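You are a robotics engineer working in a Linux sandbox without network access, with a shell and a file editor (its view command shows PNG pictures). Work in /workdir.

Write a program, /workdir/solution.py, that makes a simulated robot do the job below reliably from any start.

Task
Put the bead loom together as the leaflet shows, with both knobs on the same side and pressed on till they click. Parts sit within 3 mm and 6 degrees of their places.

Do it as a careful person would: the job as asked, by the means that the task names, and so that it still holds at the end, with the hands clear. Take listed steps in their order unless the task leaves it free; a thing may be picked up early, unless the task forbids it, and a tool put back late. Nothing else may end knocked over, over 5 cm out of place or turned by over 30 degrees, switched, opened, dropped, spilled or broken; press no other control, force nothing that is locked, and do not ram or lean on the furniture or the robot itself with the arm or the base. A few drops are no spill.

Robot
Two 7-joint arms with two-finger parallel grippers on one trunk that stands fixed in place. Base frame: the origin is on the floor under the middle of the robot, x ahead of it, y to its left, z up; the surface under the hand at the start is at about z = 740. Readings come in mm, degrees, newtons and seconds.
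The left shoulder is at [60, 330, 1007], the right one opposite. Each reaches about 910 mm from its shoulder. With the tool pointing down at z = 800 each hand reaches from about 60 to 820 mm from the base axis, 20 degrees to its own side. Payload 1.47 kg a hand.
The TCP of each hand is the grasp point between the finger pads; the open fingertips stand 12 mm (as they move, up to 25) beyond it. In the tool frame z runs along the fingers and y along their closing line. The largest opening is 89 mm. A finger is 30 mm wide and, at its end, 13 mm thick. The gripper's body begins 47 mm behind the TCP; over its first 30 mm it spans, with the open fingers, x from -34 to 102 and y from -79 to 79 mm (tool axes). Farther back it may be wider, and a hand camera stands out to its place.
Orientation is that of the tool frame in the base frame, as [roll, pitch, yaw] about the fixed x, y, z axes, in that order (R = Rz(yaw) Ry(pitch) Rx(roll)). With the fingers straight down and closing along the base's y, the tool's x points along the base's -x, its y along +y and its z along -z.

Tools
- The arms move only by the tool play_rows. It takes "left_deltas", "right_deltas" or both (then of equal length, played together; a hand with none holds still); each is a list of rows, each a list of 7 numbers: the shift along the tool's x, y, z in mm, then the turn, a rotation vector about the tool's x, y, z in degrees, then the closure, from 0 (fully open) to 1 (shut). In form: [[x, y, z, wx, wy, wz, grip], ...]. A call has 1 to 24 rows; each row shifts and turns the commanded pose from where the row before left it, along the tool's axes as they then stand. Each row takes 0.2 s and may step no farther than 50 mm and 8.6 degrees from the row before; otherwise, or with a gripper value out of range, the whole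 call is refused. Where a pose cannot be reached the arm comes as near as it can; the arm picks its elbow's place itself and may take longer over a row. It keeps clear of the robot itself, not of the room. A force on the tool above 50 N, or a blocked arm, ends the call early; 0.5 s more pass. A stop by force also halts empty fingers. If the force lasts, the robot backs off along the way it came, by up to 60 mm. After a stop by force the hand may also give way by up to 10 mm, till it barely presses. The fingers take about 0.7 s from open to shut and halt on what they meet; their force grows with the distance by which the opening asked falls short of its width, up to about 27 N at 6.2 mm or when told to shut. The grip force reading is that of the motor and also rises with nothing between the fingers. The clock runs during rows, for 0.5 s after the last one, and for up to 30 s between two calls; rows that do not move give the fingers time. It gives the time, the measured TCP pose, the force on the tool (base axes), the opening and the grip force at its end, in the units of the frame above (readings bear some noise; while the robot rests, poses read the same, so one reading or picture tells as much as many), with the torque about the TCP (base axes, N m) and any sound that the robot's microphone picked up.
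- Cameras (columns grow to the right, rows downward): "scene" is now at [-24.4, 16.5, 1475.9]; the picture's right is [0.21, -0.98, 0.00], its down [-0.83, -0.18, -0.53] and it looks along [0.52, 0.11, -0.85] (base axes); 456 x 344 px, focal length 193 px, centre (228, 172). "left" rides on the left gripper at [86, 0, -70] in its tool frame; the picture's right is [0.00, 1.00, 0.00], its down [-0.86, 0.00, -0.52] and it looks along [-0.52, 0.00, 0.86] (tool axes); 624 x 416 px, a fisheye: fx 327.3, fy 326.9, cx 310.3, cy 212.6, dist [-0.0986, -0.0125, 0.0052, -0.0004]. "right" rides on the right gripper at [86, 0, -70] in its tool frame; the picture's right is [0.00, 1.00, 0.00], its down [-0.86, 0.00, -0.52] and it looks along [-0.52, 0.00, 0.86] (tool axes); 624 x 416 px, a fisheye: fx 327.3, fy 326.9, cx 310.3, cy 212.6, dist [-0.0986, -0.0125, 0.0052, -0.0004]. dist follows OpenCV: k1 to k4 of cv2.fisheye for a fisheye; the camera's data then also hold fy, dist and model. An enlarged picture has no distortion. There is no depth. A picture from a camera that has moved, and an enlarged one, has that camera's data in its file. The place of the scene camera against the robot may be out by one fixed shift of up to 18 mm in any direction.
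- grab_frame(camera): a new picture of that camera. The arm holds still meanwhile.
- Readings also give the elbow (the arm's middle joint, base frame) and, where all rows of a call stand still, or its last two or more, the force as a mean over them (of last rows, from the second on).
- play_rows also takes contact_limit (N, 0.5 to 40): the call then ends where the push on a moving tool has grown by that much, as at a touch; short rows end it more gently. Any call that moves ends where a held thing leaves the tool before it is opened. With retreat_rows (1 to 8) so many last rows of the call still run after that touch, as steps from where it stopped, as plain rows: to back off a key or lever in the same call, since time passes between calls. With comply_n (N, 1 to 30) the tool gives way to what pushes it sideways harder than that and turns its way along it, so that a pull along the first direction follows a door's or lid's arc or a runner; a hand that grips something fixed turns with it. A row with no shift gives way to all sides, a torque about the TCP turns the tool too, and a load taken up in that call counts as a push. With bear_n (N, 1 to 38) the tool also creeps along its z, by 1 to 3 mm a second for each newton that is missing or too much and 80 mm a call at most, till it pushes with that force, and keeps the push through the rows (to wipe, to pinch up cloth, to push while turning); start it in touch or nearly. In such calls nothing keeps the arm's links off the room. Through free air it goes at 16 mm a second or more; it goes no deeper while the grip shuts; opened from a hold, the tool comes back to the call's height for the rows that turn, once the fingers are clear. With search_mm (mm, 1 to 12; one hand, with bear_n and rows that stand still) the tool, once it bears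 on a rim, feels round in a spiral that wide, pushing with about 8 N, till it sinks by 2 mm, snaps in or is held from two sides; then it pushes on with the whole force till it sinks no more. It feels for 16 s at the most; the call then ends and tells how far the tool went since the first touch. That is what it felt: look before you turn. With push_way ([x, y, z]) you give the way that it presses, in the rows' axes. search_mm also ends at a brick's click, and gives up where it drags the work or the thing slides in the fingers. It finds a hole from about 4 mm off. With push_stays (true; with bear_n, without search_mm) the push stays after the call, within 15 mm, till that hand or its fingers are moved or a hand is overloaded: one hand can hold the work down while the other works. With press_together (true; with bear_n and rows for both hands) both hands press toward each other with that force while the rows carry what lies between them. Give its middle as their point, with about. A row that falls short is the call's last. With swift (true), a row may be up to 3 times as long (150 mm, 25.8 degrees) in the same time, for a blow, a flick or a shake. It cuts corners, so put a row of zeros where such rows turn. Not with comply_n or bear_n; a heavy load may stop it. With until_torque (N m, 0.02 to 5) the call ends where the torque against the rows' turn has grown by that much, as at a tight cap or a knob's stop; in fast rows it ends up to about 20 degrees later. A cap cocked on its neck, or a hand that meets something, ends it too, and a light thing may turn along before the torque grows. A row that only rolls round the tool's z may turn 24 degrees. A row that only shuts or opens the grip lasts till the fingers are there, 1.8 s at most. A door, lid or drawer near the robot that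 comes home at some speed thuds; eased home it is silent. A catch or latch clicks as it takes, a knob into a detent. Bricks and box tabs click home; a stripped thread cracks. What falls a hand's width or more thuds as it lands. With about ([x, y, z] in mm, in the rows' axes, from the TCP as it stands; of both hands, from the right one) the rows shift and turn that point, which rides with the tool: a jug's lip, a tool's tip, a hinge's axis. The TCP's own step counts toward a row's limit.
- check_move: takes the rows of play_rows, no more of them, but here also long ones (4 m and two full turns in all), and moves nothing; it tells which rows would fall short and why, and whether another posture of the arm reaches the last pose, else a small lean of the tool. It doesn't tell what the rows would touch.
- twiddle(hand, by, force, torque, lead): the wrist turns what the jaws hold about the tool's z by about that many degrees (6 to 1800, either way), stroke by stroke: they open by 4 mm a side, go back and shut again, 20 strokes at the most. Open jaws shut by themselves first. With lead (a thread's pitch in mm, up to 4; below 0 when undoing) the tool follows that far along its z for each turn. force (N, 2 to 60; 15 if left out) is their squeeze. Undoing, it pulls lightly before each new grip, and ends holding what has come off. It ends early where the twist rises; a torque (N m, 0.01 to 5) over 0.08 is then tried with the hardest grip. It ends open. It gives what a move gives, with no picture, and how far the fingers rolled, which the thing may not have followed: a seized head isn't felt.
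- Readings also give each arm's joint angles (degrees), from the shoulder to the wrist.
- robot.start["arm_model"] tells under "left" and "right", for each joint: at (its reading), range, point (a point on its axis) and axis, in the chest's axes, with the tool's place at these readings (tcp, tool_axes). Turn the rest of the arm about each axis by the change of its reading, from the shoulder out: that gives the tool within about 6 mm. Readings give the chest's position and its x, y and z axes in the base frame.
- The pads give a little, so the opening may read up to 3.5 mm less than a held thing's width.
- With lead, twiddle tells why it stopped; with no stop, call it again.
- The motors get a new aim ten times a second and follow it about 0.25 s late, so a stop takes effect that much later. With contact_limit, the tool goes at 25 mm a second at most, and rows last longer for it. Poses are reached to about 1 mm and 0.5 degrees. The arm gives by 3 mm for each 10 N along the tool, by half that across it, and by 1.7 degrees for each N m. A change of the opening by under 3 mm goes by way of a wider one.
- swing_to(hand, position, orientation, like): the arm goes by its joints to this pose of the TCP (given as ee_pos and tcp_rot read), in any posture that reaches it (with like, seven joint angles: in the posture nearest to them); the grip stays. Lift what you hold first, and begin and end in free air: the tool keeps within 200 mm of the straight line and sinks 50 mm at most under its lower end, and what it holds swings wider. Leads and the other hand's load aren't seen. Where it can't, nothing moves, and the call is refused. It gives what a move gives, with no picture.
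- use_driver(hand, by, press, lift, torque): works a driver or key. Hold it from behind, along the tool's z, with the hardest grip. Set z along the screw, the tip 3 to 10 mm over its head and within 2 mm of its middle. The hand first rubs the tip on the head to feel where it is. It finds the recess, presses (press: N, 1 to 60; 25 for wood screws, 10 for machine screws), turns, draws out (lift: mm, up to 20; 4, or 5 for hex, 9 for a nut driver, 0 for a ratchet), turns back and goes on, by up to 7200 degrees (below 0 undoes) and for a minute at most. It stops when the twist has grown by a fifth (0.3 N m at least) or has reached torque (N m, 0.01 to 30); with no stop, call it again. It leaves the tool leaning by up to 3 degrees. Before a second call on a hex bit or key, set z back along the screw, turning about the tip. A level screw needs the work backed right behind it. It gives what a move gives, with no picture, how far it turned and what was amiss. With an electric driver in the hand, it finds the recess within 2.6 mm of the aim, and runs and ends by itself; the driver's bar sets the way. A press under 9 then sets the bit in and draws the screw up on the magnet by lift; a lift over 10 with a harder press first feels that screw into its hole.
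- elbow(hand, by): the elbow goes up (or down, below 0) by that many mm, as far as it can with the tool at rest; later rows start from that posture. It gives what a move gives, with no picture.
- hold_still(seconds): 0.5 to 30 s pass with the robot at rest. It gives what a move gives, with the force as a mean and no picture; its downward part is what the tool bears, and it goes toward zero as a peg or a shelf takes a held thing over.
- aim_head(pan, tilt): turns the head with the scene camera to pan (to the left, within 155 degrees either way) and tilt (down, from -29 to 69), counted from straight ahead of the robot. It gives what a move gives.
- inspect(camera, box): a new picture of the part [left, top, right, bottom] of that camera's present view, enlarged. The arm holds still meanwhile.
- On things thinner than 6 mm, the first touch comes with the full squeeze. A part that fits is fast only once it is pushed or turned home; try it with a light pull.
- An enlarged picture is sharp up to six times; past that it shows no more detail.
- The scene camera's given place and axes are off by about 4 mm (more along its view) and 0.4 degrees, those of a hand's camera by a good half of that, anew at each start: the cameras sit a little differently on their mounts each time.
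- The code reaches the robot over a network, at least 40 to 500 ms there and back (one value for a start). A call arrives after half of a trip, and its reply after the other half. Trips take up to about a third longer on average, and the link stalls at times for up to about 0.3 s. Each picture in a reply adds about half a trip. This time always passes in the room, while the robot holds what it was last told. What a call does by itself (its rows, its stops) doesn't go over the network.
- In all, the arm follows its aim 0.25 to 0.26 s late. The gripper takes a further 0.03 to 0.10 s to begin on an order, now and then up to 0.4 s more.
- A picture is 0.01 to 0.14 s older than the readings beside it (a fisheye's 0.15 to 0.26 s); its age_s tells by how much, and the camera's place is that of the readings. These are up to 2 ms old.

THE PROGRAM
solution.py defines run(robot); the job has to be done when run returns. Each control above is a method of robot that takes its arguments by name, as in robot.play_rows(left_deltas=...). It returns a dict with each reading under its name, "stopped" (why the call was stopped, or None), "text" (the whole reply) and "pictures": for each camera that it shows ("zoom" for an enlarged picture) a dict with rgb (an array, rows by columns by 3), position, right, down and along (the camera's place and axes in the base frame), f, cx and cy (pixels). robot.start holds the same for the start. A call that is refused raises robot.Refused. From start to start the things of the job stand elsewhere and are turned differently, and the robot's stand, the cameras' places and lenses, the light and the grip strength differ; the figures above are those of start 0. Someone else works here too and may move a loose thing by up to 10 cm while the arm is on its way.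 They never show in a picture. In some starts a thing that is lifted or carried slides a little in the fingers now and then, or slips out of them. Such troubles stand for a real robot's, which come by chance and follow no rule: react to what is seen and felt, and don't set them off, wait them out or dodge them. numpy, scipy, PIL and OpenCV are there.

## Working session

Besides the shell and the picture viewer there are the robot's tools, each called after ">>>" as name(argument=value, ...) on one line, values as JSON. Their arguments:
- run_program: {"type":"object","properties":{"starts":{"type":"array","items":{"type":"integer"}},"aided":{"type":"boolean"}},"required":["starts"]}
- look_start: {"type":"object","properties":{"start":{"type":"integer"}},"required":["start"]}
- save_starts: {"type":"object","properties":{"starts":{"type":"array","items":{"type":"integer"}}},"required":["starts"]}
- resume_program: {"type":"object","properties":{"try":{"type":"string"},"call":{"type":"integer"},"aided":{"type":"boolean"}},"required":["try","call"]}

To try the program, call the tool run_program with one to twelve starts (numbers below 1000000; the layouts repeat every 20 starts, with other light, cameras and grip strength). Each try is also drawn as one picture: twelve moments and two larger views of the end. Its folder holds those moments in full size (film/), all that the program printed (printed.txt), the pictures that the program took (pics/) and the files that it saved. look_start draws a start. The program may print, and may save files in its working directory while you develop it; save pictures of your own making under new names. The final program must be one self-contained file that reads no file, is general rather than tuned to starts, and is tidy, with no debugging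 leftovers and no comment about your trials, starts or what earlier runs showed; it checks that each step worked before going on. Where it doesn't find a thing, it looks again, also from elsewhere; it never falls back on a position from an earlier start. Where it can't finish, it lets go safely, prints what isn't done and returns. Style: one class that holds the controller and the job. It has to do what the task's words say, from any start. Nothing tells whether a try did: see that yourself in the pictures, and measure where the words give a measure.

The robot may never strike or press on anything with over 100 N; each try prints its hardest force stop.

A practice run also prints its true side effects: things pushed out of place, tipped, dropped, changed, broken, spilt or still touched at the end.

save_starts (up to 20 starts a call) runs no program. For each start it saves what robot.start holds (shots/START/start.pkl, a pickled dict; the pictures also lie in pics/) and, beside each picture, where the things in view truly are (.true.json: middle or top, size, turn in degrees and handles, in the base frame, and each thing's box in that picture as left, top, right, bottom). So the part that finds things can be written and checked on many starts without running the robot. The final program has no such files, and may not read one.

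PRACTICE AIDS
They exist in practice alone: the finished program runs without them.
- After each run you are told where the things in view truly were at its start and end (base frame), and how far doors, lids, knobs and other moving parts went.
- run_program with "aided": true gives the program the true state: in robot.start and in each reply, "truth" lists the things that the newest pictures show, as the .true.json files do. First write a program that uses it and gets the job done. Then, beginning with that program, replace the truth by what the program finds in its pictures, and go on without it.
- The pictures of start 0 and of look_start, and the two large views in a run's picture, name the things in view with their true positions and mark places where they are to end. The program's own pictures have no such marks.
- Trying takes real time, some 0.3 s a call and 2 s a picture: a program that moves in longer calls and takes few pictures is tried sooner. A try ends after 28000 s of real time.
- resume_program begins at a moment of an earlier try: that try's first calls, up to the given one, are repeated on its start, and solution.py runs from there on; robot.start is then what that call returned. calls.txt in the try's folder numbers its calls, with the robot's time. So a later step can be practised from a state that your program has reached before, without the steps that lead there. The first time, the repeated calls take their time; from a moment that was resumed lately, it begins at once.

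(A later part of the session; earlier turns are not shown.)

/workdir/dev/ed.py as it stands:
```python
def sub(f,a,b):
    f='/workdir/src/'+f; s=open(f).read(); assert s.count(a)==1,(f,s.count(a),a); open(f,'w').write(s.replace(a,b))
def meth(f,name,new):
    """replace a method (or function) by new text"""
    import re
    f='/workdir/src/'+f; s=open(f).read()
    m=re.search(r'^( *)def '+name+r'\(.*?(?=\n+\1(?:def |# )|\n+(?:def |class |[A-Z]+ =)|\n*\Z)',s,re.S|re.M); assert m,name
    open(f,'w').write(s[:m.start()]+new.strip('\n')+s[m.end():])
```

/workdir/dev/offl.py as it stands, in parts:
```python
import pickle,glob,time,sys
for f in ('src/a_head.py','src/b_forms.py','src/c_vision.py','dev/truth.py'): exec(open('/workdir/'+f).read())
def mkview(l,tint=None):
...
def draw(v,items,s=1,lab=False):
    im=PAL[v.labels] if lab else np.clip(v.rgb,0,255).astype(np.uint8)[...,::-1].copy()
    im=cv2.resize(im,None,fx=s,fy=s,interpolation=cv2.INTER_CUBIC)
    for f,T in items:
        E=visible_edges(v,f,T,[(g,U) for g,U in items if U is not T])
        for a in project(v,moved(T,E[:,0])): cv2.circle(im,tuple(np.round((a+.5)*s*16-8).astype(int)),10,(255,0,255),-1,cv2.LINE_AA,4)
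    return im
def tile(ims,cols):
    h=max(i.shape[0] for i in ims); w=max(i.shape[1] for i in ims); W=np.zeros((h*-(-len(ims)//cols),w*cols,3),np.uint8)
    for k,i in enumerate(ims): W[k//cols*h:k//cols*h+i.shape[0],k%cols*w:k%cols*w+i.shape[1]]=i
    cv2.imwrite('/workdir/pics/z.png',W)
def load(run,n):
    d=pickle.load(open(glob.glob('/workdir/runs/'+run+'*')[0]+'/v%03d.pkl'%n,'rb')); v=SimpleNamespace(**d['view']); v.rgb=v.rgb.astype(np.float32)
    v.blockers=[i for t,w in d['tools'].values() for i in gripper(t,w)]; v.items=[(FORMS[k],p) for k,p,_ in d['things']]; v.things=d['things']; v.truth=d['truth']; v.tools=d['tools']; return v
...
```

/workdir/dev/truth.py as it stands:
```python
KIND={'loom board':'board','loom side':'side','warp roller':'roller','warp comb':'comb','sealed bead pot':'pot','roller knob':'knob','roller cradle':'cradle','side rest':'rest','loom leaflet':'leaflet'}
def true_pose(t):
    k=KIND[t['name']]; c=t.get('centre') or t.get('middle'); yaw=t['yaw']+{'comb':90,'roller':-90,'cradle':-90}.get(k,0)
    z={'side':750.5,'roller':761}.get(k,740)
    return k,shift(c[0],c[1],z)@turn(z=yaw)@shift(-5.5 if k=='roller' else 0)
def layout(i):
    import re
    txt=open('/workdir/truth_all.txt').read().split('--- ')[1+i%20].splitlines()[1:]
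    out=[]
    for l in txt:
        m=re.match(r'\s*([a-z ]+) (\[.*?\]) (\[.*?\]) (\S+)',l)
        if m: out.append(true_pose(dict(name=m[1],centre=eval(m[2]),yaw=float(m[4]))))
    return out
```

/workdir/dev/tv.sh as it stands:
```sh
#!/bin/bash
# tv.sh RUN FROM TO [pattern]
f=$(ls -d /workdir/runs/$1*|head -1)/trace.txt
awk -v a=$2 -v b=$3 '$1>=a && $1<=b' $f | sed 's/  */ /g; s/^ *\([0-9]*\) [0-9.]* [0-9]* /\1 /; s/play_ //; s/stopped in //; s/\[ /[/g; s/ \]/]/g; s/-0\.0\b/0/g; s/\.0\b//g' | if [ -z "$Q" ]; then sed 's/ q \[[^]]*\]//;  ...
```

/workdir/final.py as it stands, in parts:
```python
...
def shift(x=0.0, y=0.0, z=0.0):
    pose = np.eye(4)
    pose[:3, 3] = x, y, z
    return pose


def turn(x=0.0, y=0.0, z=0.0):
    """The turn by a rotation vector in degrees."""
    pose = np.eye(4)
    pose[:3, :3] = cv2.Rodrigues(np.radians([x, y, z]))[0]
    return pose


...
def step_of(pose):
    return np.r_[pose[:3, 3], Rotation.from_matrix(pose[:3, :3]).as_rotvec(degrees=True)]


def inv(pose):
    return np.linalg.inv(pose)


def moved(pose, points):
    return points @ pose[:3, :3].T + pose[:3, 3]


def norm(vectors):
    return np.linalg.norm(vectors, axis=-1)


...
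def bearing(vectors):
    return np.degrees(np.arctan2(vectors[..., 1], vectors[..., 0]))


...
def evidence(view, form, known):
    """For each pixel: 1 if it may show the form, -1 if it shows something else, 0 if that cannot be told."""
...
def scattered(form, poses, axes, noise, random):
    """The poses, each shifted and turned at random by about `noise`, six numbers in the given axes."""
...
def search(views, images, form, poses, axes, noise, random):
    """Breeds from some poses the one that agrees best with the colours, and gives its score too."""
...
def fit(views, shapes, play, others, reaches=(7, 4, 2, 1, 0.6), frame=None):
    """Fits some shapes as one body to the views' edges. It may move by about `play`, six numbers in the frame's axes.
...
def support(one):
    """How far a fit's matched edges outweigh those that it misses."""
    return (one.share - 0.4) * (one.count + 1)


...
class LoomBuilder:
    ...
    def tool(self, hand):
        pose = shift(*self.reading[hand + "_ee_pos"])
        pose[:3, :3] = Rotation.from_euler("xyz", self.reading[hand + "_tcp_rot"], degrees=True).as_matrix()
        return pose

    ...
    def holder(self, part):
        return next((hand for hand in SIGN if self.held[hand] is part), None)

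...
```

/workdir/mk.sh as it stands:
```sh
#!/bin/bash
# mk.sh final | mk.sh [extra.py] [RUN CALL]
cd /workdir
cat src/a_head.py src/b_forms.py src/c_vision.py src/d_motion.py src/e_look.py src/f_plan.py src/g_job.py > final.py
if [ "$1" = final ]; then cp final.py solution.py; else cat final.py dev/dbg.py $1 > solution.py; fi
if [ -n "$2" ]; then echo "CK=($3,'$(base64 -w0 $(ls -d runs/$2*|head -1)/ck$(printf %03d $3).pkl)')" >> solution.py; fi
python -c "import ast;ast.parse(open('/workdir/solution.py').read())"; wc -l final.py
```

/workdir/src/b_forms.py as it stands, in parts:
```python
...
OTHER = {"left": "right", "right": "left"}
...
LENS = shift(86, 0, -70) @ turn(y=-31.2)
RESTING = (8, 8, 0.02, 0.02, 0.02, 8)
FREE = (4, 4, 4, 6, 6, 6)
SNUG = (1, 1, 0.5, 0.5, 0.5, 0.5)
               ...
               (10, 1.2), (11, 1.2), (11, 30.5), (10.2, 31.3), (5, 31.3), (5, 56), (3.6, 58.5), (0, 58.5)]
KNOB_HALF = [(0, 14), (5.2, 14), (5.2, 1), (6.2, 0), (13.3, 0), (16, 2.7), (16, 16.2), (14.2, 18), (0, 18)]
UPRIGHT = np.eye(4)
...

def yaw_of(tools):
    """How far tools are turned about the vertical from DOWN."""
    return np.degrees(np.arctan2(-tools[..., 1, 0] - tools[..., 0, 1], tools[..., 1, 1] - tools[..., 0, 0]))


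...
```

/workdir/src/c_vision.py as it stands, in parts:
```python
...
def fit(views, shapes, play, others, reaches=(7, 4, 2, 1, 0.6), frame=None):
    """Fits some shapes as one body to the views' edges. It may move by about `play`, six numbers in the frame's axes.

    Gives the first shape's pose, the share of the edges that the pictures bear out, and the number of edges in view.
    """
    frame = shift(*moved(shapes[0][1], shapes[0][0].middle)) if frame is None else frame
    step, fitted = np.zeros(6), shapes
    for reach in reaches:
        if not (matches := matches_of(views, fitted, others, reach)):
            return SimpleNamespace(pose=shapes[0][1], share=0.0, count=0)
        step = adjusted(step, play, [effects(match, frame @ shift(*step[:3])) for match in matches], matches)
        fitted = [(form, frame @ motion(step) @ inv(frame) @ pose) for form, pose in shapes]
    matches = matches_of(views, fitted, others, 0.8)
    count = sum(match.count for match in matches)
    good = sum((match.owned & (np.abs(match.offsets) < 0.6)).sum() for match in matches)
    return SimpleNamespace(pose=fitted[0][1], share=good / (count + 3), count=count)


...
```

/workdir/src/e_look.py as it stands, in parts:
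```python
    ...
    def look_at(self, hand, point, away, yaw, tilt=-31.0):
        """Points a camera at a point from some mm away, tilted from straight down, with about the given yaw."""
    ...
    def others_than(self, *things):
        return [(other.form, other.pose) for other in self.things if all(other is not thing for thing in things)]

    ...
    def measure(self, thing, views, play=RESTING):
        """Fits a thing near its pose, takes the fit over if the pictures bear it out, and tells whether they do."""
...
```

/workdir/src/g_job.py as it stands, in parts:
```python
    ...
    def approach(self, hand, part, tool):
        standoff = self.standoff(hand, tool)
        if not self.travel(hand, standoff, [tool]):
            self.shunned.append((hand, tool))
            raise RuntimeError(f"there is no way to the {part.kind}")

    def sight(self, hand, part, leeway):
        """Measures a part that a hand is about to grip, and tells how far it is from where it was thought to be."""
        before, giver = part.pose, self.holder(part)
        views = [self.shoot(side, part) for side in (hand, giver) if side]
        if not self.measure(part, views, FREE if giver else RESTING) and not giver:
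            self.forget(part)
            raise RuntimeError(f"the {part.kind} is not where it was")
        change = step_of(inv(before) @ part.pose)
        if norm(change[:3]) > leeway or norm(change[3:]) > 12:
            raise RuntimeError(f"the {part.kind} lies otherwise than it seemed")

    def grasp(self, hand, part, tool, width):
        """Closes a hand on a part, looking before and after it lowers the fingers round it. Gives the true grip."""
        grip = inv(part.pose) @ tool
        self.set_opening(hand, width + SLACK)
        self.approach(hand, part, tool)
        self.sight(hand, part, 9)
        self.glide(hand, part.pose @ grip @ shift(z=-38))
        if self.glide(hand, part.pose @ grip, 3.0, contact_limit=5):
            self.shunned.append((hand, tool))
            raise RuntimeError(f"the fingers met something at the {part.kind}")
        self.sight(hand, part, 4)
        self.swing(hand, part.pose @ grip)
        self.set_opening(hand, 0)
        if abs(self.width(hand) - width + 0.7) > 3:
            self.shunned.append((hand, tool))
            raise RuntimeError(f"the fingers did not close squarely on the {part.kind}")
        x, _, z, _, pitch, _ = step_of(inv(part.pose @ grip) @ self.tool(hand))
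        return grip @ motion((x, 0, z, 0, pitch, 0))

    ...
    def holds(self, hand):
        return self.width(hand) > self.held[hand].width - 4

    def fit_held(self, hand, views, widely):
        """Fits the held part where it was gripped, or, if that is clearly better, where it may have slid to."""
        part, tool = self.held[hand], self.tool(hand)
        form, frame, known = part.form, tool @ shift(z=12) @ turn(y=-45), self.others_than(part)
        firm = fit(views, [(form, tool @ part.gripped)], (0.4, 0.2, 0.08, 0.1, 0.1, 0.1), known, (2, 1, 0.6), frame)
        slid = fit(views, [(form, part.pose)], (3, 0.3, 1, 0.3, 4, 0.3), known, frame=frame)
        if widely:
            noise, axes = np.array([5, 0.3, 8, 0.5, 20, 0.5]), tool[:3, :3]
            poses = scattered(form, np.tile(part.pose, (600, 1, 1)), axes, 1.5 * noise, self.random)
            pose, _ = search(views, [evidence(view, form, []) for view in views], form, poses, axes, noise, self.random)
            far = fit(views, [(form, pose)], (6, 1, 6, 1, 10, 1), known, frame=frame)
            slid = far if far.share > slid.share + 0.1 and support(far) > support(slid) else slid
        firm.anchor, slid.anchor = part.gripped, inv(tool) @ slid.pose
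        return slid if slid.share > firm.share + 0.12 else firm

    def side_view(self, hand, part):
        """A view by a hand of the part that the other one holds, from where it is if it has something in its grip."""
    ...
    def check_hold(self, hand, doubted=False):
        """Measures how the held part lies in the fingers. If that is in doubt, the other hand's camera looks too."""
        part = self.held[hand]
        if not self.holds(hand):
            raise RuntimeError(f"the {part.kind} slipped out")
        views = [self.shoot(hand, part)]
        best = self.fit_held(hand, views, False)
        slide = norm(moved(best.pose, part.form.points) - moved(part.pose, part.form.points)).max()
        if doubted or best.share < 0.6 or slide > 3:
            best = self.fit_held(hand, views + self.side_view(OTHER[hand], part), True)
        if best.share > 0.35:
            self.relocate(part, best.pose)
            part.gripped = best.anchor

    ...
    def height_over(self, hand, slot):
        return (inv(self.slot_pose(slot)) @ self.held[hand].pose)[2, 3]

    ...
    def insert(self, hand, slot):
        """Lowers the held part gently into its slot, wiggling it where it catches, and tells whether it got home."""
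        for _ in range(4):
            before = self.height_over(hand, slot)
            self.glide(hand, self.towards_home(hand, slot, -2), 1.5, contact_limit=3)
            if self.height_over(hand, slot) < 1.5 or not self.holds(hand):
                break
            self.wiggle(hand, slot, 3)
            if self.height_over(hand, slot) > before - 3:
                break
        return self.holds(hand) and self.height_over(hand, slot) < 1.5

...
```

View /workdir/pics/z.png

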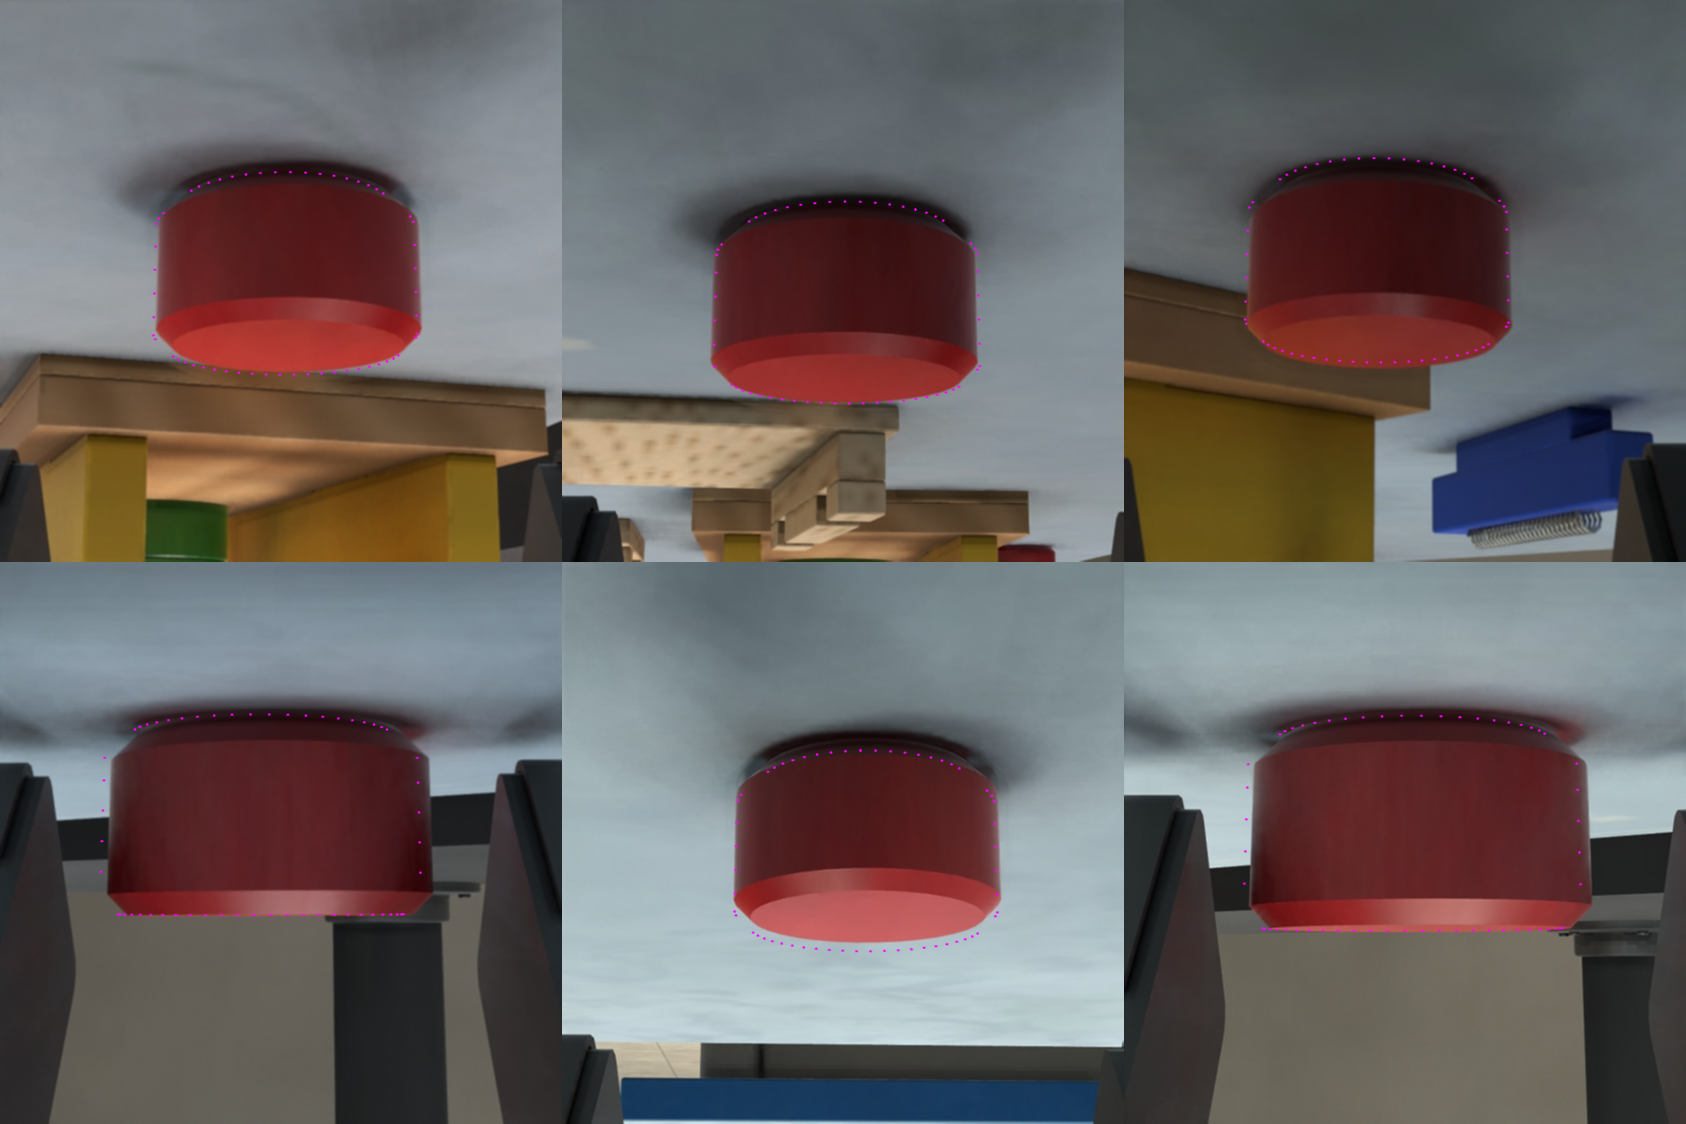

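```bash
cd /workdir; python - <<'E'
exec(open('/workdir/dev/ed.py').read())
sub('b_forms.py','(13.3, 0), (16, 2.7), (16, 16.2), (14.2, 18), (0, 18)]','(13.5, 0), (16, 2.5), (16, 15.5), (13.5, 18), (0, 18)]')
sub('b_forms.py','FREE = (','GRAZING = (0.1, 8, 0.5, 0.02, 0.02, 8)\nFREE = (')
sub('c_vision.py','''    Gives the first shape's pose, the share of the edges that the pictures bear out, and the number of edges in view.
    """
    frame = shift(*moved(shapes[0][1], shapes[0][0].middle)) if frame is None else frame
''','''    Left out, the frame is level, with its x towards the first view's camera.
    Gives the first shape's pose, the share of the edges that the pictures bear out, and the number of edges in view.
    """
    if frame is None:
        middle = moved(shapes[0][1], shapes[0][0].middle)
        frame = shift(*middle) @ turn(z=bearing(views[0].camera[:3, 3] - middle))
''')
sub('b_forms.py','''def yaw_of(''','''def looks_flat(tool):
    """Whether the hand's camera looks too flatly over the table to tell how far away a small thing lies."""
    return (tool @ LENS)[2, 2] > -0.55


def yaw_of(''')
sub('g_job.py','''        if not self.measure(part, views, FREE if giver else RESTING) and not giver:''','''        play = FREE if giver else GRAZING if looks_flat(self.tool(hand)) else RESTING
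        if not self.measure(part, views, play) and not giver:''')
sub('g_job.py','''        self.approach(hand, part, tool)
        self.sight(hand, part, 9)
''','''        if looks_flat(tool) and not part.slot and not self.holder(part):
            if self.look_at(hand, moved(part.pose, part.form.middle), 200, yaw_of(tool)):
                self.sight(hand, part, 9)
        self.approach(hand, part, part.pose @ grip)
        self.sight(hand, part, 9)
''')
sub('g_job.py','return self.holds(hand) and self.height_over(hand, slot) < 1.5','return self.holds(hand) and self.height_over(hand, slot) < 2.8')
E
f(){ W=175 dev/tv.sh $1 $2 $3 | grep -v 'fit fit\|shoot\|> meas\|travel\|park\|> check_h\|look_at' | sed 's/STOP row \([0-9]*\).*/STOP\1/'; echo; }; f 023_start25 362 384; f 023_start23 104 124;  W=100 dev/tv.sh 023_start25 266 283 'meas\|< find'
```

```text
362 . left 21 [478.6 45.1 866.8] [180. 0. 0.8] F [0.5 0.7 0.4] w 12 
363 < check_hold None <0.1 0 33|180 -0.1 179.9>err[-1.3 0.1 -0.7] yaw 91/-179.1 tilt 0
364 < measure_loom True board<480.4 -48.1 740.3|0 0 90.5>err[-0.6 -0.1 0.3] yaw -90/90.5 tilt 0
365 . left 2 [478.4 42.4 860.7] [-180. -6.1 0.5] F [-0.6 0.2 1.1] w 12 
366 . swing left 0 [479. 42.5 854.9] [-180. -6.1 0.5] F [0.6 -0.1 0.7] w 12 
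367 . left 21 cont6 [478.9 41.8 836.7] [-179.9 0.3 0.4] F [1.1 0.5 -0.1] w 12 
367 > insert left slot:comb<90.3 0 58|0 0 90>
368 . left 5 cont3 [478.9 41.7 834.7] [-179.9 0.2 0.4] F [-0.7 -0.2 -0.5] w 12 STOP3
368 > wiggle left slot:comb<90.3 0 58|0 0 90> 3
369 . left 24 bear3 [479. 42.8 834.4] [-179.8 0. 0.6] F [-0.2 1.3 3.8] w 12 
369 < insert False 
370 . left 7 [478.8 42.5 860.5] [-179.8 0. 0.6] F [-0.5 -1.1 -0.9] w 12 
371 . left 1 [478.6 42.3 862.6] [179.7 0.1 0.1] F [0. -0.3 -0.7] w 12 kr50 kr49 [480, -47]
372 > side_view right comb<478.6 42.2 829.6|0.3 0 -179.8>
373 . right 1 [399.6 -459.2 1019.6] [179.8 -0.3 0.] F [0.5 -0.3 0.7] w 88.9 kr50 kr49 [480, -47]
375 . right 24 [479.2 -96.7 975.1] [179.8 26.9 -89.9] F [-0.2 0.4 0.2] w 88.9 
378 . right 24 [398.1 -459.1 1018.2] [-180. -0.3 -0.1] F [0.2 0. 0.2] w 88.9 
378 < side_view [view#86] 
378 < check_hold None <0.3 0 34.5|179.9 1.8 180>err[-0.4 0.2 0.7] yaw 90/-179.9 tilt 2
379 < measure_loom True board<480.1 -47.4 740.3|0 0 90.5>err[0.1 -0.4 0.3] yaw -90/90.5 tilt 0
380 . left 1 [478.4 42.4 860.9] [179.6 4.4 0.4] F [0.5 -0.4 0.5] w 12 kr50 kr49 [480, -47]
381 . swing left 0 [479.6 43.1 856.6] [179.6 4.5 0.4] F [0.4 0.3 -0.7] w 12 
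382 . left 21 cont6 [478. 42.1 836.3] [-179.9 -1.8 0.4] F [-0.5 -0.4 -0.3] w 12 
382 > insert left slot:comb<90.3 0 58|0 0 90>
383 . left 4 cont3 [477.7 42.2 833.] [-179.9 -1.8 0.5] F [0.1 0.9 -0.1] w 12 STOP4
383 < insert True 
383 > withdraw left
384 . left 1 [477.8 43.3 833.] [-179.9 -1.7 0.5] F [0.3 -0.4 -0.7] w 24.9 kr50 kr49 [480, -47]

104 < check_hold None <76.4 0.7 39.1|180 0.1 0.1>err[0.4 0.8 0.4] yaw -91/89.1 tilt 0
104 > advance slot:side<0 38 14|0 0 0>
104 < direct_plan plan(right,-0.5,w12,grip<-76.4 0.6 39.2|-180 0.1 0.1>,<477.6 31 794|-180 0.1 98.7>) 
104 > place right slot:side<0 38 14|0 0 0>
104 < direct_plan plan(right,-0.5,w12,grip<-76.4 0.6 39.2|-180 0.1 0.1>,<477.6 31 794|-180 0.1 98.7>) 
106 . right 11 [478.7 31.4 818.1] [179.9 -0.1 98.6] F [0.2 0. -1.2] w 11.9 
107 > side_view left side<468.1 107.2 779.2|-0.1 -0.2 98.5>
108 . left 1 [400.2 460.5 1021.6] [-179.8 0. 0.] F [0.8 -0.1 0.5] w 88.9 
110 . left 24 [351.6 206.6 963.6] [-179.9 18. -115.7] F [1. 0.9 0.6] w 88.9 
111 . left 14 [330.4 85.2 937.4] [-179.9 26.7 -171.4] F [-0.7 -0.5 -0.2] w 88.9 
114 . left 24 [378.5 340. 992.8] [179.8 8.6 -55.3] F [-0.7 0.1 0.1] w 88.9 
115 . left 14 [399.5 460.6 1018.3] [-179.8 0.2 -0.1] F [-0.6 0. -0.9] w 88.9 
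116 . swing left 0 [400.3 459.5 1020.8] [-180. -0.3 0.2] F [-0.4 -0.3 0.3] w 88.9 
116 < side_view [view#23] 
116 < check_hold None <74.3 0.4 46.3|180 -4.6 0.1>err[0.7 0.9 3.3] yaw -81/98.5 tilt 5
117 < measure True board<429.7 102.1 740.9|0 0 -81.7>err[-0.3 1.1 0.9] yaw -81/-81.7 tilt 0
117 < measure_loom True board<429.7 102.1 740.9|0 0 -81.7>err[-0.3 1.1 0.9] yaw -81/-81.7 tilt 0
118 . right 2 [479.5 30.4 811.7] [-179.9 -4.8 98.6] F [0.3 1. -1.3] w 11.9 
119 . swing right 0 [478.3 30.1 806.2] [-179.9 -4.7 98.5] F [-0.2 -0.2 -1.4] w 11.9 
119 > insert right slot:side<0 38 14|0 0 0>
120 . right 9 cont3 [478.8 31. 797.7] [-180. -4.7 98.5] F [0. -0.3 -0.3] w 11.9 STOP9
120 > wiggle right slot:side<0 38 14|0 0 0> 3
121 . right 24 bear3 [478. 30.3 797.5] [-179.8 -4.7 98.6] F [-1.4 -1.4 3.] w 11.9 
122 . right 4 cont3 [477.9 30.2 797.5] [180. -4.6 98.5] F [0.9 0.3 0.8] w 11.9 STOP3
122 > wiggle right slot:side<0 38 14|0 0 0> 3
123 . right 24 bear3 [477.9 30.5 797.5] [-179.8 -4.7 98.6] F [-0.6 -1.2 3.7] w 11.9 
123 < insert False 
124 . right 5 [478.9 32.1 813.7] [180. -4.7 98.5] F [-0.4 0.5 -1.] w 11.9 

266 > measure_loom [view#60,view#61]
266 < measure_loom True board<480 -48 740.3|0 0 90.3>err[-1. 0. 0.3] yaw -90/90.3 tilt 0
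271 > measure knob<453 -241 740.3|0 0 -114> [view#62] [8,8,0.02,0.02..]
271 < measure False knob<453 -241 740.3|0 0 -114>err[60. -32. 0.3] yaw -107/-114 tilt 0
283 < find fit(0.98,168)<392.3 -208.4 740.3|0 0 -164.1> knoberr[-0.7 0.6 0.3] yaw -107/-164.1 tilt 0
```

```bash
cd /workdir; python - <<'E'
exec(open('/workdir/dev/ed.py').read())
meth('g_job.py','fit_held','''
    def fit_held(self, hand, views):
        """Fits the held part where it was gripped, or, if that is clearly better, where it may have slid to.

        One view tells little of a slide along its line of sight; two views are searched far and wide.
        """
        part, tool = self.held[hand], self.tool(hand)
        form, frame, known = part.form, tool @ shift(z=12) @ turn(y=-45), self.others_than(part)
        firm = fit(views, [(form, tool @ part.gripped)], (0.4, 0.2, 0.08, 0.1, 0.1, 0.1), known, (2, 1, 0.6), frame)
        play = (6, 0.4, 6, 0.4, 10, 0.4) if views[1:] else (3, 0.3, 1, 0.3, 4, 0.3)
        slid = fit(views, [(form, part.pose)], play, known, frame=frame)
        if views[1:]:
            noise, axes = np.array([5, 0.3, 8, 0.5, 20, 0.5]), tool[:3, :3]
            poses = scattered(form, np.tile(part.pose, (600, 1, 1)), axes, 1.5 * noise, self.random)
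            pose, _ = search(views, [evidence(view, form, []) for view in views], form, poses, axes, noise, self.random)
            far = fit(views, [(form, pose)], play, known, frame=frame)
            slid = far if far.share > slid.share + 0.1 and support(far) > support(slid) else slid
        firm.anchor, slid.anchor = part.gripped, inv(tool) @ slid.pose
        return slid if slid.share > firm.share + 0.12 else firm
''')
sub('g_job.py','self.fit_held(hand, views, False)','self.fit_held(hand, views)')
sub('g_job.py','self.side_view(OTHER[hand], part), True)','self.side_view(OTHER[hand], part))')
E
W=110 dev/tv.sh 023_start23 107 137 'fit fit\|shoot\|< check_h'
cat > /tmp/t.py <<'E'
exec(open('/workdir/dev/offl.py').read())
np.set_printoptions(precision=1,suppress=True,linewidth=200)
vs=[load('023_start23',n) for n in (22,23)]
k=min(range(len(vs[0].things)),key=lambda i:norm(vs[0].things[i][1][:3,3]-(468,107,779))); form,pose=vs[0].items[k]
tool=vs[0].tools['right'][0]; frame=tool @ shift(z=12) @ turn(y=-45); known=[it for i,it in enumerate(vs[0].items) if i!=k]
t=[np.array(t.get('centre') or t.get('middle')) for t in vs[0].truth if t['name']=='loom side']; print(t)
for play in ((3,.3,1,.3,4,.3),(6,.4,6,.4,10,.4)):
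  for R in ((7,4,2,1,.6),(10,7,4,3,2,1,.6)):
    f=fit(vs,[(form,pose)],play,known,R,frame); print(f.share,f.count,moved(f.pose,form.middle),step_of(inv(pose)@f.pose))
tile([draw(v,[(form,f.pose)],1.2) for v in vs],2)
E
python /tmp/t.py
```

```text
107 < shoot view#22 
107 fit fit(0.69,83)<467.4 107.4 778.8|-0.1 -0.2 98.6>
107 fit fit(0.92,86)<468.2 104.2 771.4|-0.1 5.3 98.5>
112 < shoot view#23 
116 fit fit(0.35,536)<467.5 107 779.1|-0.1 -0.2 98.6>
116 fit fit(0.95,524)<468.1 104.8 772.1|-0.1 4.5 98.5>
116 fit fit(0.95,524)<467.9 104.7 772|0.4 4.7 98.4>
116 < check_hold None <74.3 0.4 46.3|180 -4.6 0.1>err[0.7 0.9 3.3] yaw -81/98.5 tilt 5
117 < shoot view#24 
117 fit fit(0.95,161)<429.7 102.1 740.9|0 0 -81.7>
126 < shoot view#25 
126 fit fit(0.85,86)<467.4 109 776.3|0 -0.1 98.4>
126 fit fit(0.96,75)<468.4 102.8 772.6|0 4.7 98.4>
131 < shoot view#26 
134 fit fit(0.73,540)<467.3 109.8 774.7|0.1 0.1 98.4>
134 fit fit(0.98,538)<467.4 109.1 773.5|0 0 98.4>
134 fit fit(0.98,538)<467.6 109.1 773.4|-0.5 -0.1 98.5>
134 < check_hold None <74.3 0.2 48.8|179.9 -4.7 0.1>err[0.4 0.1 0.7] yaw -81/98.4 tilt 0
135 < shoot view#27 
135 fit fit(0.98,150)<428.4 103.1 740.9|0 0 -81.6>
[array([467., 106., 798.]), array([604.,   3., 778.])]
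0.946969696969697 525 [467.7 106.9 799.3] [-2.4  0.3 -7.  -0.   4.7 -0. ]
0.9484732824427481 521 [467.7 106.8 799.2] [-2.5  0.3 -7.1 -0.   4.8 -0. ]
0.9504761904761905 522 [467.7 106.9 799.3] [-2.4  0.3 -7.  -0.1  4.7 -0.1]
0.9484732824427481 521 [467.7 106.8 799.2] [-2.5  0.3 -7.1 -0.   4.8 -0.1]
```

```bash
cd /workdir; ./mk.sh
```

```text
1638 final.py
```

>>> run_program(starts=[29,34,35,38,20,24,27,36,37,39], aided=true)

```text
start 29: the program ran to its end; ended at 714 s after 390 calls; force stops 0; side effects: none; picture: runs/024_start29/film.png
truly, at the start (base frame, mm): loom board middle [456.0, -55.0, 747.0], turned 104.0 degrees; loom side middle [587.0, -77.0, 778.0], turned -83.0 degrees; warp roller middle [580.0, -283.0, 761.0], turned -91.0 degrees; warp comb middle [632.0, 241.0, 755.0], turned -41.0 degrees; loom side middle [647.0, -70.0, 778.0], turned -83.0 degrees; warp roller middle [579.0, -343.0, 761.0], turned -91.0 degrees; warp comb middle [488.0, 255.0, 755.0], turned -1.0 degrees; sealed bead pot middle [669.0, 116.0, 757.0], turned 151.0 degrees; roller knob middle [582.0, -399.0, 749.0], turned 0.0 degrees; roller knob middle [409.0, -398.0, 749.0], turned 90.0 degrees; roller cradle middle [585.0, -312.0, 751.0], turned -91.0 degrees; side rest middle [617.0, -73.0, 752.0], turned -83.0 degrees
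truly, at the end (base frame, mm): loom board middle [458.0, -53.0, 747.0], turned 104.0 degrees; loom side middle [421.0, -63.0, 781.0], turned -76.0 degrees; warp roller middle [423.0, 61.0, 791.0], turned -76.0 degrees; warp comb middle [436.0, 34.0, 813.0], turned -75.0 degrees; loom side middle [495.0, -44.0, 781.0], turned 104.0 degrees; warp roller middle [483.0, -170.0, 791.0], turned -75.0 degrees; warp comb middle [480.0, -141.0, 813.0], turned -75.0 degrees; sealed bead pot middle [458.0, -54.0, 761.0], turned 156.0 degrees; roller knob middle [435.0, -183.0, 791.0], turned 105.0 degrees; roller knob middle [375.0, 49.0, 791.0], turned 104.0 degrees; roller cradle middle [585.0, -312.0, 751.0], turned -91.0 degrees
All parts are in
clock 713.8 cpu 110 calls 390

start 34: the program ran to its end; ended at 893 s after 420 calls; force stops 0; side effects: none; picture: runs/024_start34/film.png
truly, at the start (base frame, mm): loom board middle [305.0, -137.0, 747.0], turned -81.0 degrees; loom side middle [466.0, -84.0, 778.0], turned -99.0 degrees; warp roller middle [450.0, -374.0, 761.0], turned -107.0 degrees; warp comb middle [339.0, 122.0, 755.0], turned 12.0 degrees; loom side middle [525.0, -93.0, 778.0], turned -99.0 degrees; warp roller middle [432.0, -431.0, 761.0], turned -107.0 degrees; warp comb middle [277.0, 174.0, 755.0], turned -171.0 degrees; sealed bead pot middle [407.0, 102.0, 757.0], turned 63.0 degrees; roller knob middle [457.0, -271.0, 749.0], turned 123.0 degrees; roller knob middle [561.0, -409.0, 749.0], turned -15.0 degrees; roller cradle middle [447.0, -403.0, 751.0], turned -107.0 degrees; side rest middle [495.0, -89.0, 752.0], turned -99.0 degrees; loom leaflet middle [762.0, -100.0, 873.0], turned -89.0 degrees
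truly, at the end (base frame, mm): loom board middle [304.0, -140.0, 747.0], turned -81.0 degrees; loom side middle [342.0, -133.0, 781.0], turned -81.0 degrees; warp roller middle [289.0, -21.0, 791.0], turned 100.0 degrees; warp comb middle [319.0, -229.0, 813.0], turned 100.0 degrees; loom side middle [267.0, -146.0, 781.0], turned -81.0 degrees; warp roller middle [328.0, -257.0, 791.0], turned 100.0 degrees; warp comb middle [290.0, -51.0, 813.0], turned 100.0 degrees; sealed bead pot middle [305.0, -140.0, 761.0], turned 108.0 degrees; roller knob middle [338.0, -13.0, 791.0], turned -80.0 degrees; roller knob middle [377.0, -248.0, 791.0], turned 100.0 degrees; roller cradle middle [447.0, -403.0, 751.0], turned -107.0 degrees
there is no way to the side
All parts are in
clock 892.8 cpu 128 calls 420

start 35: the program ran to its end; ended at 799 s after 399 calls; force stops 0; side effects: none; picture: runs/024_start35/film.png
truly, at the start (base frame, mm): loom board middle [422.0, -111.0, 747.0], turned -86.0 degrees; loom side middle [531.0, -114.0, 778.0], turned -93.0 degrees; warp roller middle [393.0, -323.0, 761.0], turned -96.0 degrees; warp comb middle [584.0, 208.0, 755.0], turned -114.0 degrees; loom side middle [591.0, -116.0, 778.0], turned -93.0 degrees; warp roller middle [386.0, -383.0, 761.0], turned -96.0 degrees; warp comb middle [312.0, 110.0, 755.0], turned 144.0 degrees; sealed bead pot middle [536.0, 81.0, 757.0], turned -68.0 degrees; roller knob middle [293.0, -140.0, 749.0], turned 22.0 degrees; roller knob middle [566.0, -416.0, 749.0], turned 11.0 degrees; roller cradle middle [395.0, -353.0, 751.0], turned -96.0 degrees; side rest middle [561.0, -115.0, 752.0], turned -93.0 degrees; loom leaflet middle [780.0, -11.0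, 873.0], turned -99.0 degrees
truly, at the end (base frame, mm): loom board middle [421.0, -110.0, 747.0], turned -86.0 degrees; loom side middle [383.0, -112.0, 781.0], turned -86.0 degrees; warp roller middle [408.0, 9.0, 791.0], turned -86.0 degrees; warp comb middle [415.0, -20.0, 813.0], turned -86.0 degrees; loom side middle [459.0, -107.0, 781.0], turned -86.0 degrees; warp roller middle [424.0, -229.0, 791.0], turned -86.0 degrees; warp comb middle [428.0, -200.0, 813.0], turned 94.0 degrees; sealed bead pot middle [421.0, -110.0, 761.0], turned -165.0 degrees; roller knob middle [374.0, -232.0, 791.0], turned 94.0 degrees; roller knob middle [359.0, 6.0, 791.0], turned -86.0 degrees; roller cradle middle [395.0, -353.0, 751.0], turned -96.0 degrees
the pot is not where it was
All parts are in
clock 798.5 cpu 128 calls 399

start 38: the program ran to its end; ended at 1581 s after 743 calls; force stops 0; side effects: none; picture: runs/024_start38/film.png
truly, at the start (base frame, mm): loom board middle [322.0, -38.0, 747.0], turned -83.0 degrees; loom side middle [544.0, -59.0, 778.0], turned -89.0 degrees; warp roller middle [414.0, -234.0, 761.0], turned -82.0 degrees; warp comb middle [634.0, 136.0, 755.0], turned -130.0 degrees; loom side middle [604.0, -58.0, 778.0], turned -89.0 degrees; warp roller middle [422.0, -293.0, 761.0], turned -82.0 degrees; warp comb middle [458.0, 25.0, 755.0], turned 20.0 degrees; sealed bead pot middle [482.0, 250.0, 757.0], turned -89.0 degrees; roller knob middle [578.0, -416.0, 749.0], turned 172.0 degrees; roller knob middle [317.0, -309.0, 749.0], turned -22.0 degrees; side rest middle [574.0, -58.0, 752.0], turned -89.0 degrees; roller cradle middle [423.0, -262.0, 751.0], turned -82.0 degrees; loom leaflet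 middle [784.0, -157.0, 873.0], turned -100.0 degrees
truly, at the end (base frame, mm): loom board middle [321.0, -39.0, 747.0], turned -83.0 degrees; loom side middle [359.0, -34.0, 781.0], turned -83.0 degrees; warp roller middle [341.0, -156.0, 791.0], turned 97.0 degrees; warp comb middle [332.0, -128.0, 813.0], turned -83.0 degrees; loom side middle [283.0, -43.0, 781.0], turned 97.0 degrees; warp roller middle [311.0, 80.0, 791.0], turned 97.0 degrees; warp comb middle [309.0, 50.0, 813.0], turned -83.0 degrees; sealed bead pot middle [321.0, -38.0, 761.0], turned -152.0 degrees; roller knob middle [390.0, -150.0, 791.0], turned 97.0 degrees; roller knob middle [360.0, 86.0, 791.0], turned 97.0 degrees; roller cradle middle [424.0, -262.0, 751.0], turned -82.0 degrees
the left hand was stopped on its way: stopped in row 9 (left hand): the held thing left the tool; the commanded pose is now the measured one
there is no way to bring the pot to its place
there is no way to bring the pot to its place
there is no way to bring the pot to its place
the pot is not where it was
there is no way to bring the pot to its place
the pot is not where it was
the left hand was stopped on its way: stopped in row 12 (left hand): the held thing left the tool; the commanded pose is now the measured one
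there is no way to the side
All parts are in
clock 1581.0 cpu 345 calls 743

start 20: the program ran to its end; ended at 760 s after 393 calls; force stops 0; side effects: none; picture: runs/024_start20/film.png
truly, at the start (base frame, mm): loom board middle [376.0, 11.0, 747.0], turned -113.0 degrees; loom side middle [565.0, 76.0, 778.0], turned -93.0 degrees; warp roller middle [479.0, -200.0, 761.0], turned -93.0 degrees; warp comb middle [537.0, 276.0, 755.0], turned 25.0 degrees; loom side middle [625.0, 73.0, 778.0], turned -93.0 degrees; warp roller middle [476.0, -260.0, 761.0], turned -93.0 degrees; warp comb middle [552.0, 387.0, 755.0], turned -135.0 degrees; sealed bead pot middle [377.0, 364.0, 757.0], turned 39.0 degrees; roller knob middle [514.0, -44.0, 749.0], turned 174.0 degrees; roller knob middle [611.0, -210.0, 749.0], turned 148.0 degrees; roller cradle middle [483.0, -229.0, 751.0], turned -93.0 degrees; side rest middle [595.0, 74.0, 752.0], turned -93.0 degrees; loom leaflet middle [788.0, 132.0, 873.0], turned -90.0 degrees
truly, at the end (base frame, mm): loom board middle [374.0, 8.0, 747.0], turned -113.0 degrees; loom side middle [339.0, 23.0, 781.0], turned -113.0 degrees; warp roller middle [333.0, -103.0, 791.0], turned 67.0 degrees; warp comb middle [410.0, 92.0, 813.0], turned 67.0 degrees; loom side middle [410.0, -6.0, 781.0], turned -113.0 degrees; warp roller middle [425.0, 116.0, 791.0], turned 67.0 degrees; warp comb middle [339.0, -74.0, 813.0], turned -113.0 degrees; sealed bead pot middle [375.0, 8.0, 761.0], turned 63.0 degrees; roller knob middle [471.0, 97.0, 791.0], turned 67.0 degrees; roller knob middle [378.0, -122.0, 791.0], turned 67.0 degrees; roller cradle middle [482.0, -231.0, 751.0], turned -92.0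 degrees
All parts are in
clock 759.9 cpu 126 calls 393

start 24: the program ran to its end; ended at 1088 s after 450 calls; force stops 0; side effects: none; picture: runs/024_start24/film.png
truly, at the start (base frame, mm): loom board middle [301.0, -201.0, 747.0], turned -82.0 degrees; loom side middle [443.0, -51.0, 778.0], turned -87.0 degrees; warp roller middle [528.0, -314.0, 761.0], turned -118.0 degrees; warp comb middle [299.0, 261.0, 755.0], turned 74.0 degrees; loom side middle [503.0, -48.0, 778.0], turned -87.0 degrees; warp roller middle [500.0, -367.0, 761.0], turned -118.0 degrees; warp comb middle [251.0, 135.0, 755.0], turned -18.0 degrees; sealed bead pot middle [327.0, 34.0, 757.0], turned 92.0 degrees; roller knob middle [365.0, -502.0, 749.0], turned 76.0 degrees; roller knob middle [249.0, -474.0, 749.0], turned 79.0 degrees; side rest middle [473.0, -50.0, 752.0], turned -87.0 degrees; roller cradle middle [519.0, -342.0, 751.0], turned -118.0 degrees; loom leaflet middle [737.0, -43.0, 873.0], turned -81.0 degrees
truly, at the end (base frame, mm): loom board middle [302.0, -204.0, 747.0], turned -81.0 degrees; loom side middle [340.0, -197.0, 781.0], turned -81.0 degrees; warp roller middle [288.0, -85.0, 791.0], turned 100.0 degrees; warp comb middle [317.0, -293.0, 813.0], turned 99.0 degrees; loom side middle [265.0, -210.0, 781.0], turned -81.0 degrees; warp roller middle [326.0, -320.0, 791.0], turned 100.0 degrees; warp comb middle [288.0, -115.0, 813.0], turned 99.0 degrees; sealed bead pot middle [302.0, -204.0, 761.0], turned -62.0 degrees; roller knob middle [337.0, -77.0, 791.0], turned 100.0 degrees; roller knob middle [375.0, -312.0, 791.0], turned -80.0 degrees; roller cradle middle [519.0, -342.0, 751.0], turned -118.0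 degrees
there is no way to the side
All parts are in
clock 1087.3 cpu 135 calls 450

start 27: the program ran to its end; ended at 818 s after 406 calls; force stops 0; side effects: none; picture: runs/024_start27/film.png
truly, at the start (base frame, mm): loom board middle [271.0, -20.0, 747.0], turned -88.0 degrees; loom side middle [436.0, -102.0, 778.0], turned -92.0 degrees; warp roller middle [388.0, -319.0, 761.0], turned -88.0 degrees; warp comb middle [347.0, 227.0, 755.0], turned -29.0 degrees; loom side middle [496.0, -104.0, 778.0], turned -92.0 degrees; warp roller middle [389.0, -379.0, 761.0], turned -88.0 degrees; warp comb middle [338.0, 360.0, 755.0], turned 134.0 degrees; sealed bead pot middle [435.0, 178.0, 757.0], turned -96.0 degrees; roller knob middle [367.0, -230.0, 749.0], turned 28.0 degrees; roller knob middle [379.0, -152.0, 749.0], turned 75.0 degrees; roller cradle middle [394.0, -348.0, 751.0], turned -88.0 degrees; side rest middle [466.0, -103.0, 752.0], turned -92.0 degrees; loom leaflet middle [713.0, 23.0, 873.0], turned -101.0 degrees
truly, at the end (base frame, mm): loom board middle [269.0, -22.0, 747.0], turned -87.0 degrees; loom side middle [307.0, -20.0, 781.0], turned -87.0 degrees; warp roller middle [279.0, -140.0, 791.0], turned 93.0 degrees; warp comb middle [266.0, 68.0, 813.0], turned -88.0 degrees; loom side middle [231.0, -23.0, 781.0], turned -88.0 degrees; warp roller middle [269.0, 97.0, 791.0], turned 93.0 degrees; warp comb middle [272.0, -111.0, 813.0], turned -87.0 degrees; sealed bead pot middle [269.0, -22.0, 761.0], turned 69.0 degrees; roller knob middle [329.0, -138.0, 791.0], turned -87.0 degrees; roller knob middle [318.0, 100.0, 791.0], turned -87.0 degrees; roller cradle middle [394.0, -348.0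, 751.0], turned -88.0 degrees
the side lies otherwise than it seemed
the fingers met something at the knob
All parts are in
clock 817.5 cpu 131 calls 406

start 36: the program ran to its end; ended at 812 s after 373 calls; force stops 0; side effects: none; picture: runs/024_start36/film.png
truly, at the start (base frame, mm): loom board middle [314.0, -27.0, 747.0], turned -100.0 degrees; loom side middle [467.0, 47.0, 778.0], turned -78.0 degrees; warp roller middle [458.0, -217.0, 761.0], turned -85.0 degrees; warp comb middle [418.0, 371.0, 755.0], turned 135.0 degrees; loom side middle [526.0, 60.0, 778.0], turned -78.0 degrees; warp roller middle [463.0, -277.0, 761.0], turned -85.0 degrees; warp comb middle [356.0, 233.0, 755.0], turned 76.0 degrees; sealed bead pot middle [610.0, 157.0, 757.0], turned 38.0 degrees; roller knob middle [351.0, -243.0, 749.0], turned 139.0 degrees; roller knob middle [443.0, -369.0, 749.0], turned -140.0 degrees; roller cradle middle [466.0, -246.0, 751.0], turned -85.0 degrees; side rest middle [497.0, 53.0, 752.0], turned -78.0 degrees; loom leaflet middle [766.0, -108.0, 873.0], turned -89.0 degrees
truly, at the end (base frame, mm): loom board middle [312.0, -31.0, 747.0], turned -100.0 degrees; loom side middle [275.0, -25.0, 781.0], turned -100.0 degrees; warp roller middle [296.0, -149.0, 791.0], turned 80.0 degrees; warp comb middle [297.0, -120.0, 813.0], turned 80.0 degrees; loom side middle [350.0, -38.0, 781.0], turned -100.0 degrees; warp roller middle [337.0, 85.0, 791.0], turned 80.0 degrees; warp comb middle [327.0, 58.0, 813.0], turned 80.0 degrees; sealed bead pot middle [312.0, -31.0, 761.0], turned 60.0 degrees; roller knob middle [386.0, 77.0, 791.0], turned 80.0 degrees; roller knob middle [345.0, -158.0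, 791.0], turned 80.0 degrees; roller cradle middle [466.0, -246.0, 751.0], turned -85.0 degrees
All parts are in
clock 811.7 cpu 126 calls 373

start 37: the program ran to its end; ended at 704 s after 366 calls; force stops 0; side effects: none; picture: runs/024_start37/film.png
truly, at the start (base frame, mm): loom board middle [530.0, 0.0, 747.0], turned -90.0 degrees; loom side middle [688.0, 20.0, 778.0], turned -87.0 degrees; warp roller middle [692.0, -192.0, 761.0], turned -90.0 degrees; warp comb middle [625.0, 105.0, 755.0], turned 11.0 degrees; loom side middle [747.0, 23.0, 778.0], turned -87.0 degrees; warp roller middle [693.0, -252.0, 761.0], turned -90.0 degrees; warp comb middle [575.0, 223.0, 755.0], turned -139.0 degrees; sealed bead pot middle [464.0, 259.0, 757.0], turned 25.0 degrees; roller knob middle [420.0, -91.0, 749.0], turned 123.0 degrees; roller knob middle [567.0, -348.0, 749.0], turned 84.0 degrees; roller cradle middle [698.0, -221.0, 751.0], turned -90.0 degrees; side rest middle [718.0, 21.0, 752.0], turned -87.0 degrees
truly, at the end (base frame, mm): loom board middle [530.0, -1.0, 747.0], turned -90.0 degrees; loom side middle [492.0, -1.0, 781.0], turned -90.0 degrees; warp roller middle [526.0, 118.0, 791.0], turned -90.0 degrees; warp comb middle [529.0, -91.0, 813.0], turned -90.0 degrees; loom side middle [568.0, -1.0, 781.0], turned -90.0 degrees; warp roller middle [524.0, -120.0, 791.0], turned -90.0 degrees; warp comb middle [531.0, 89.0, 813.0], turned -90.0 degrees; sealed bead pot middle [530.0, -1.0, 761.0], turned 83.0 degrees; roller knob middle [476.0, 119.0, 791.0], turned 90.0 degrees; roller knob middle [475.0, -120.0, 791.0], turned 90.0 degrees
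All parts are in
clock 704.0 cpu 129 calls 366

start 39: the program ran to its end; ended at 905 s after 490 calls; force stops 0; side effects: none; picture: runs/024_start39/film.png
truly, at the start (base frame, mm): loom board middle [319.0, 27.0, 747.0], turned -95.0 degrees; loom side middle [461.0, 38.0, 778.0], turned -110.0 degrees; warp roller middle [397.0, -280.0, 761.0], turned -79.0 degrees; warp comb middle [328.0, 358.0, 755.0], turned -16.0 degrees; loom side middle [518.0, 18.0, 778.0], turned -110.0 degrees; warp roller middle [408.0, -339.0, 761.0], turned -79.0 degrees; warp comb middle [246.0, 249.0, 755.0], turned 18.0 degrees; sealed bead pot middle [426.0, 223.0, 757.0], turned 116.0 degrees; roller knob middle [454.0, -150.0, 749.0], turned 124.0 degrees; roller knob middle [346.0, -200.0, 749.0], turned -68.0 degrees; roller cradle middle [408.0, -308.0, 751.0], turned -79.0 degrees; side rest middle [490.0, 28.0, 752.0], turned -110.0 degrees; loom leaflet middle [715.0, 76.0, 873.0], turned -85.0 degrees
truly, at the end (base frame, mm): loom board middle [315.0, 27.0, 747.0], turned -94.0 degrees; loom side middle [353.0, 25.0, 781.0], turned -94.0 degrees; warp roller middle [327.0, 147.0, 791.0], turned 86.0 degrees; warp comb middle [309.0, -62.0, 813.0], turned -93.0 degrees; loom side middle [277.0, 30.0, 781.0], turned 86.0 degrees; warp roller middle [312.0, -92.0, 791.0], turned 86.0 degrees; warp comb middle [321.0, 118.0, 813.0], turned -94.0 degrees; sealed bead pot middle [315.0, 28.0, 761.0], turned 89.0 degrees; roller knob middle [376.0, 144.0, 791.0], turned -94.0 degrees; roller knob middle [362.0, -95.0, 791.0], turned 86.0 degrees; roller cradle middle [408.0, -309.0, 751.0], turned -79.0 degrees
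there is no way to the side
there is no way to the side
there is no way to the side
All parts are in
clock 904.5 cpu 150 calls 490
```

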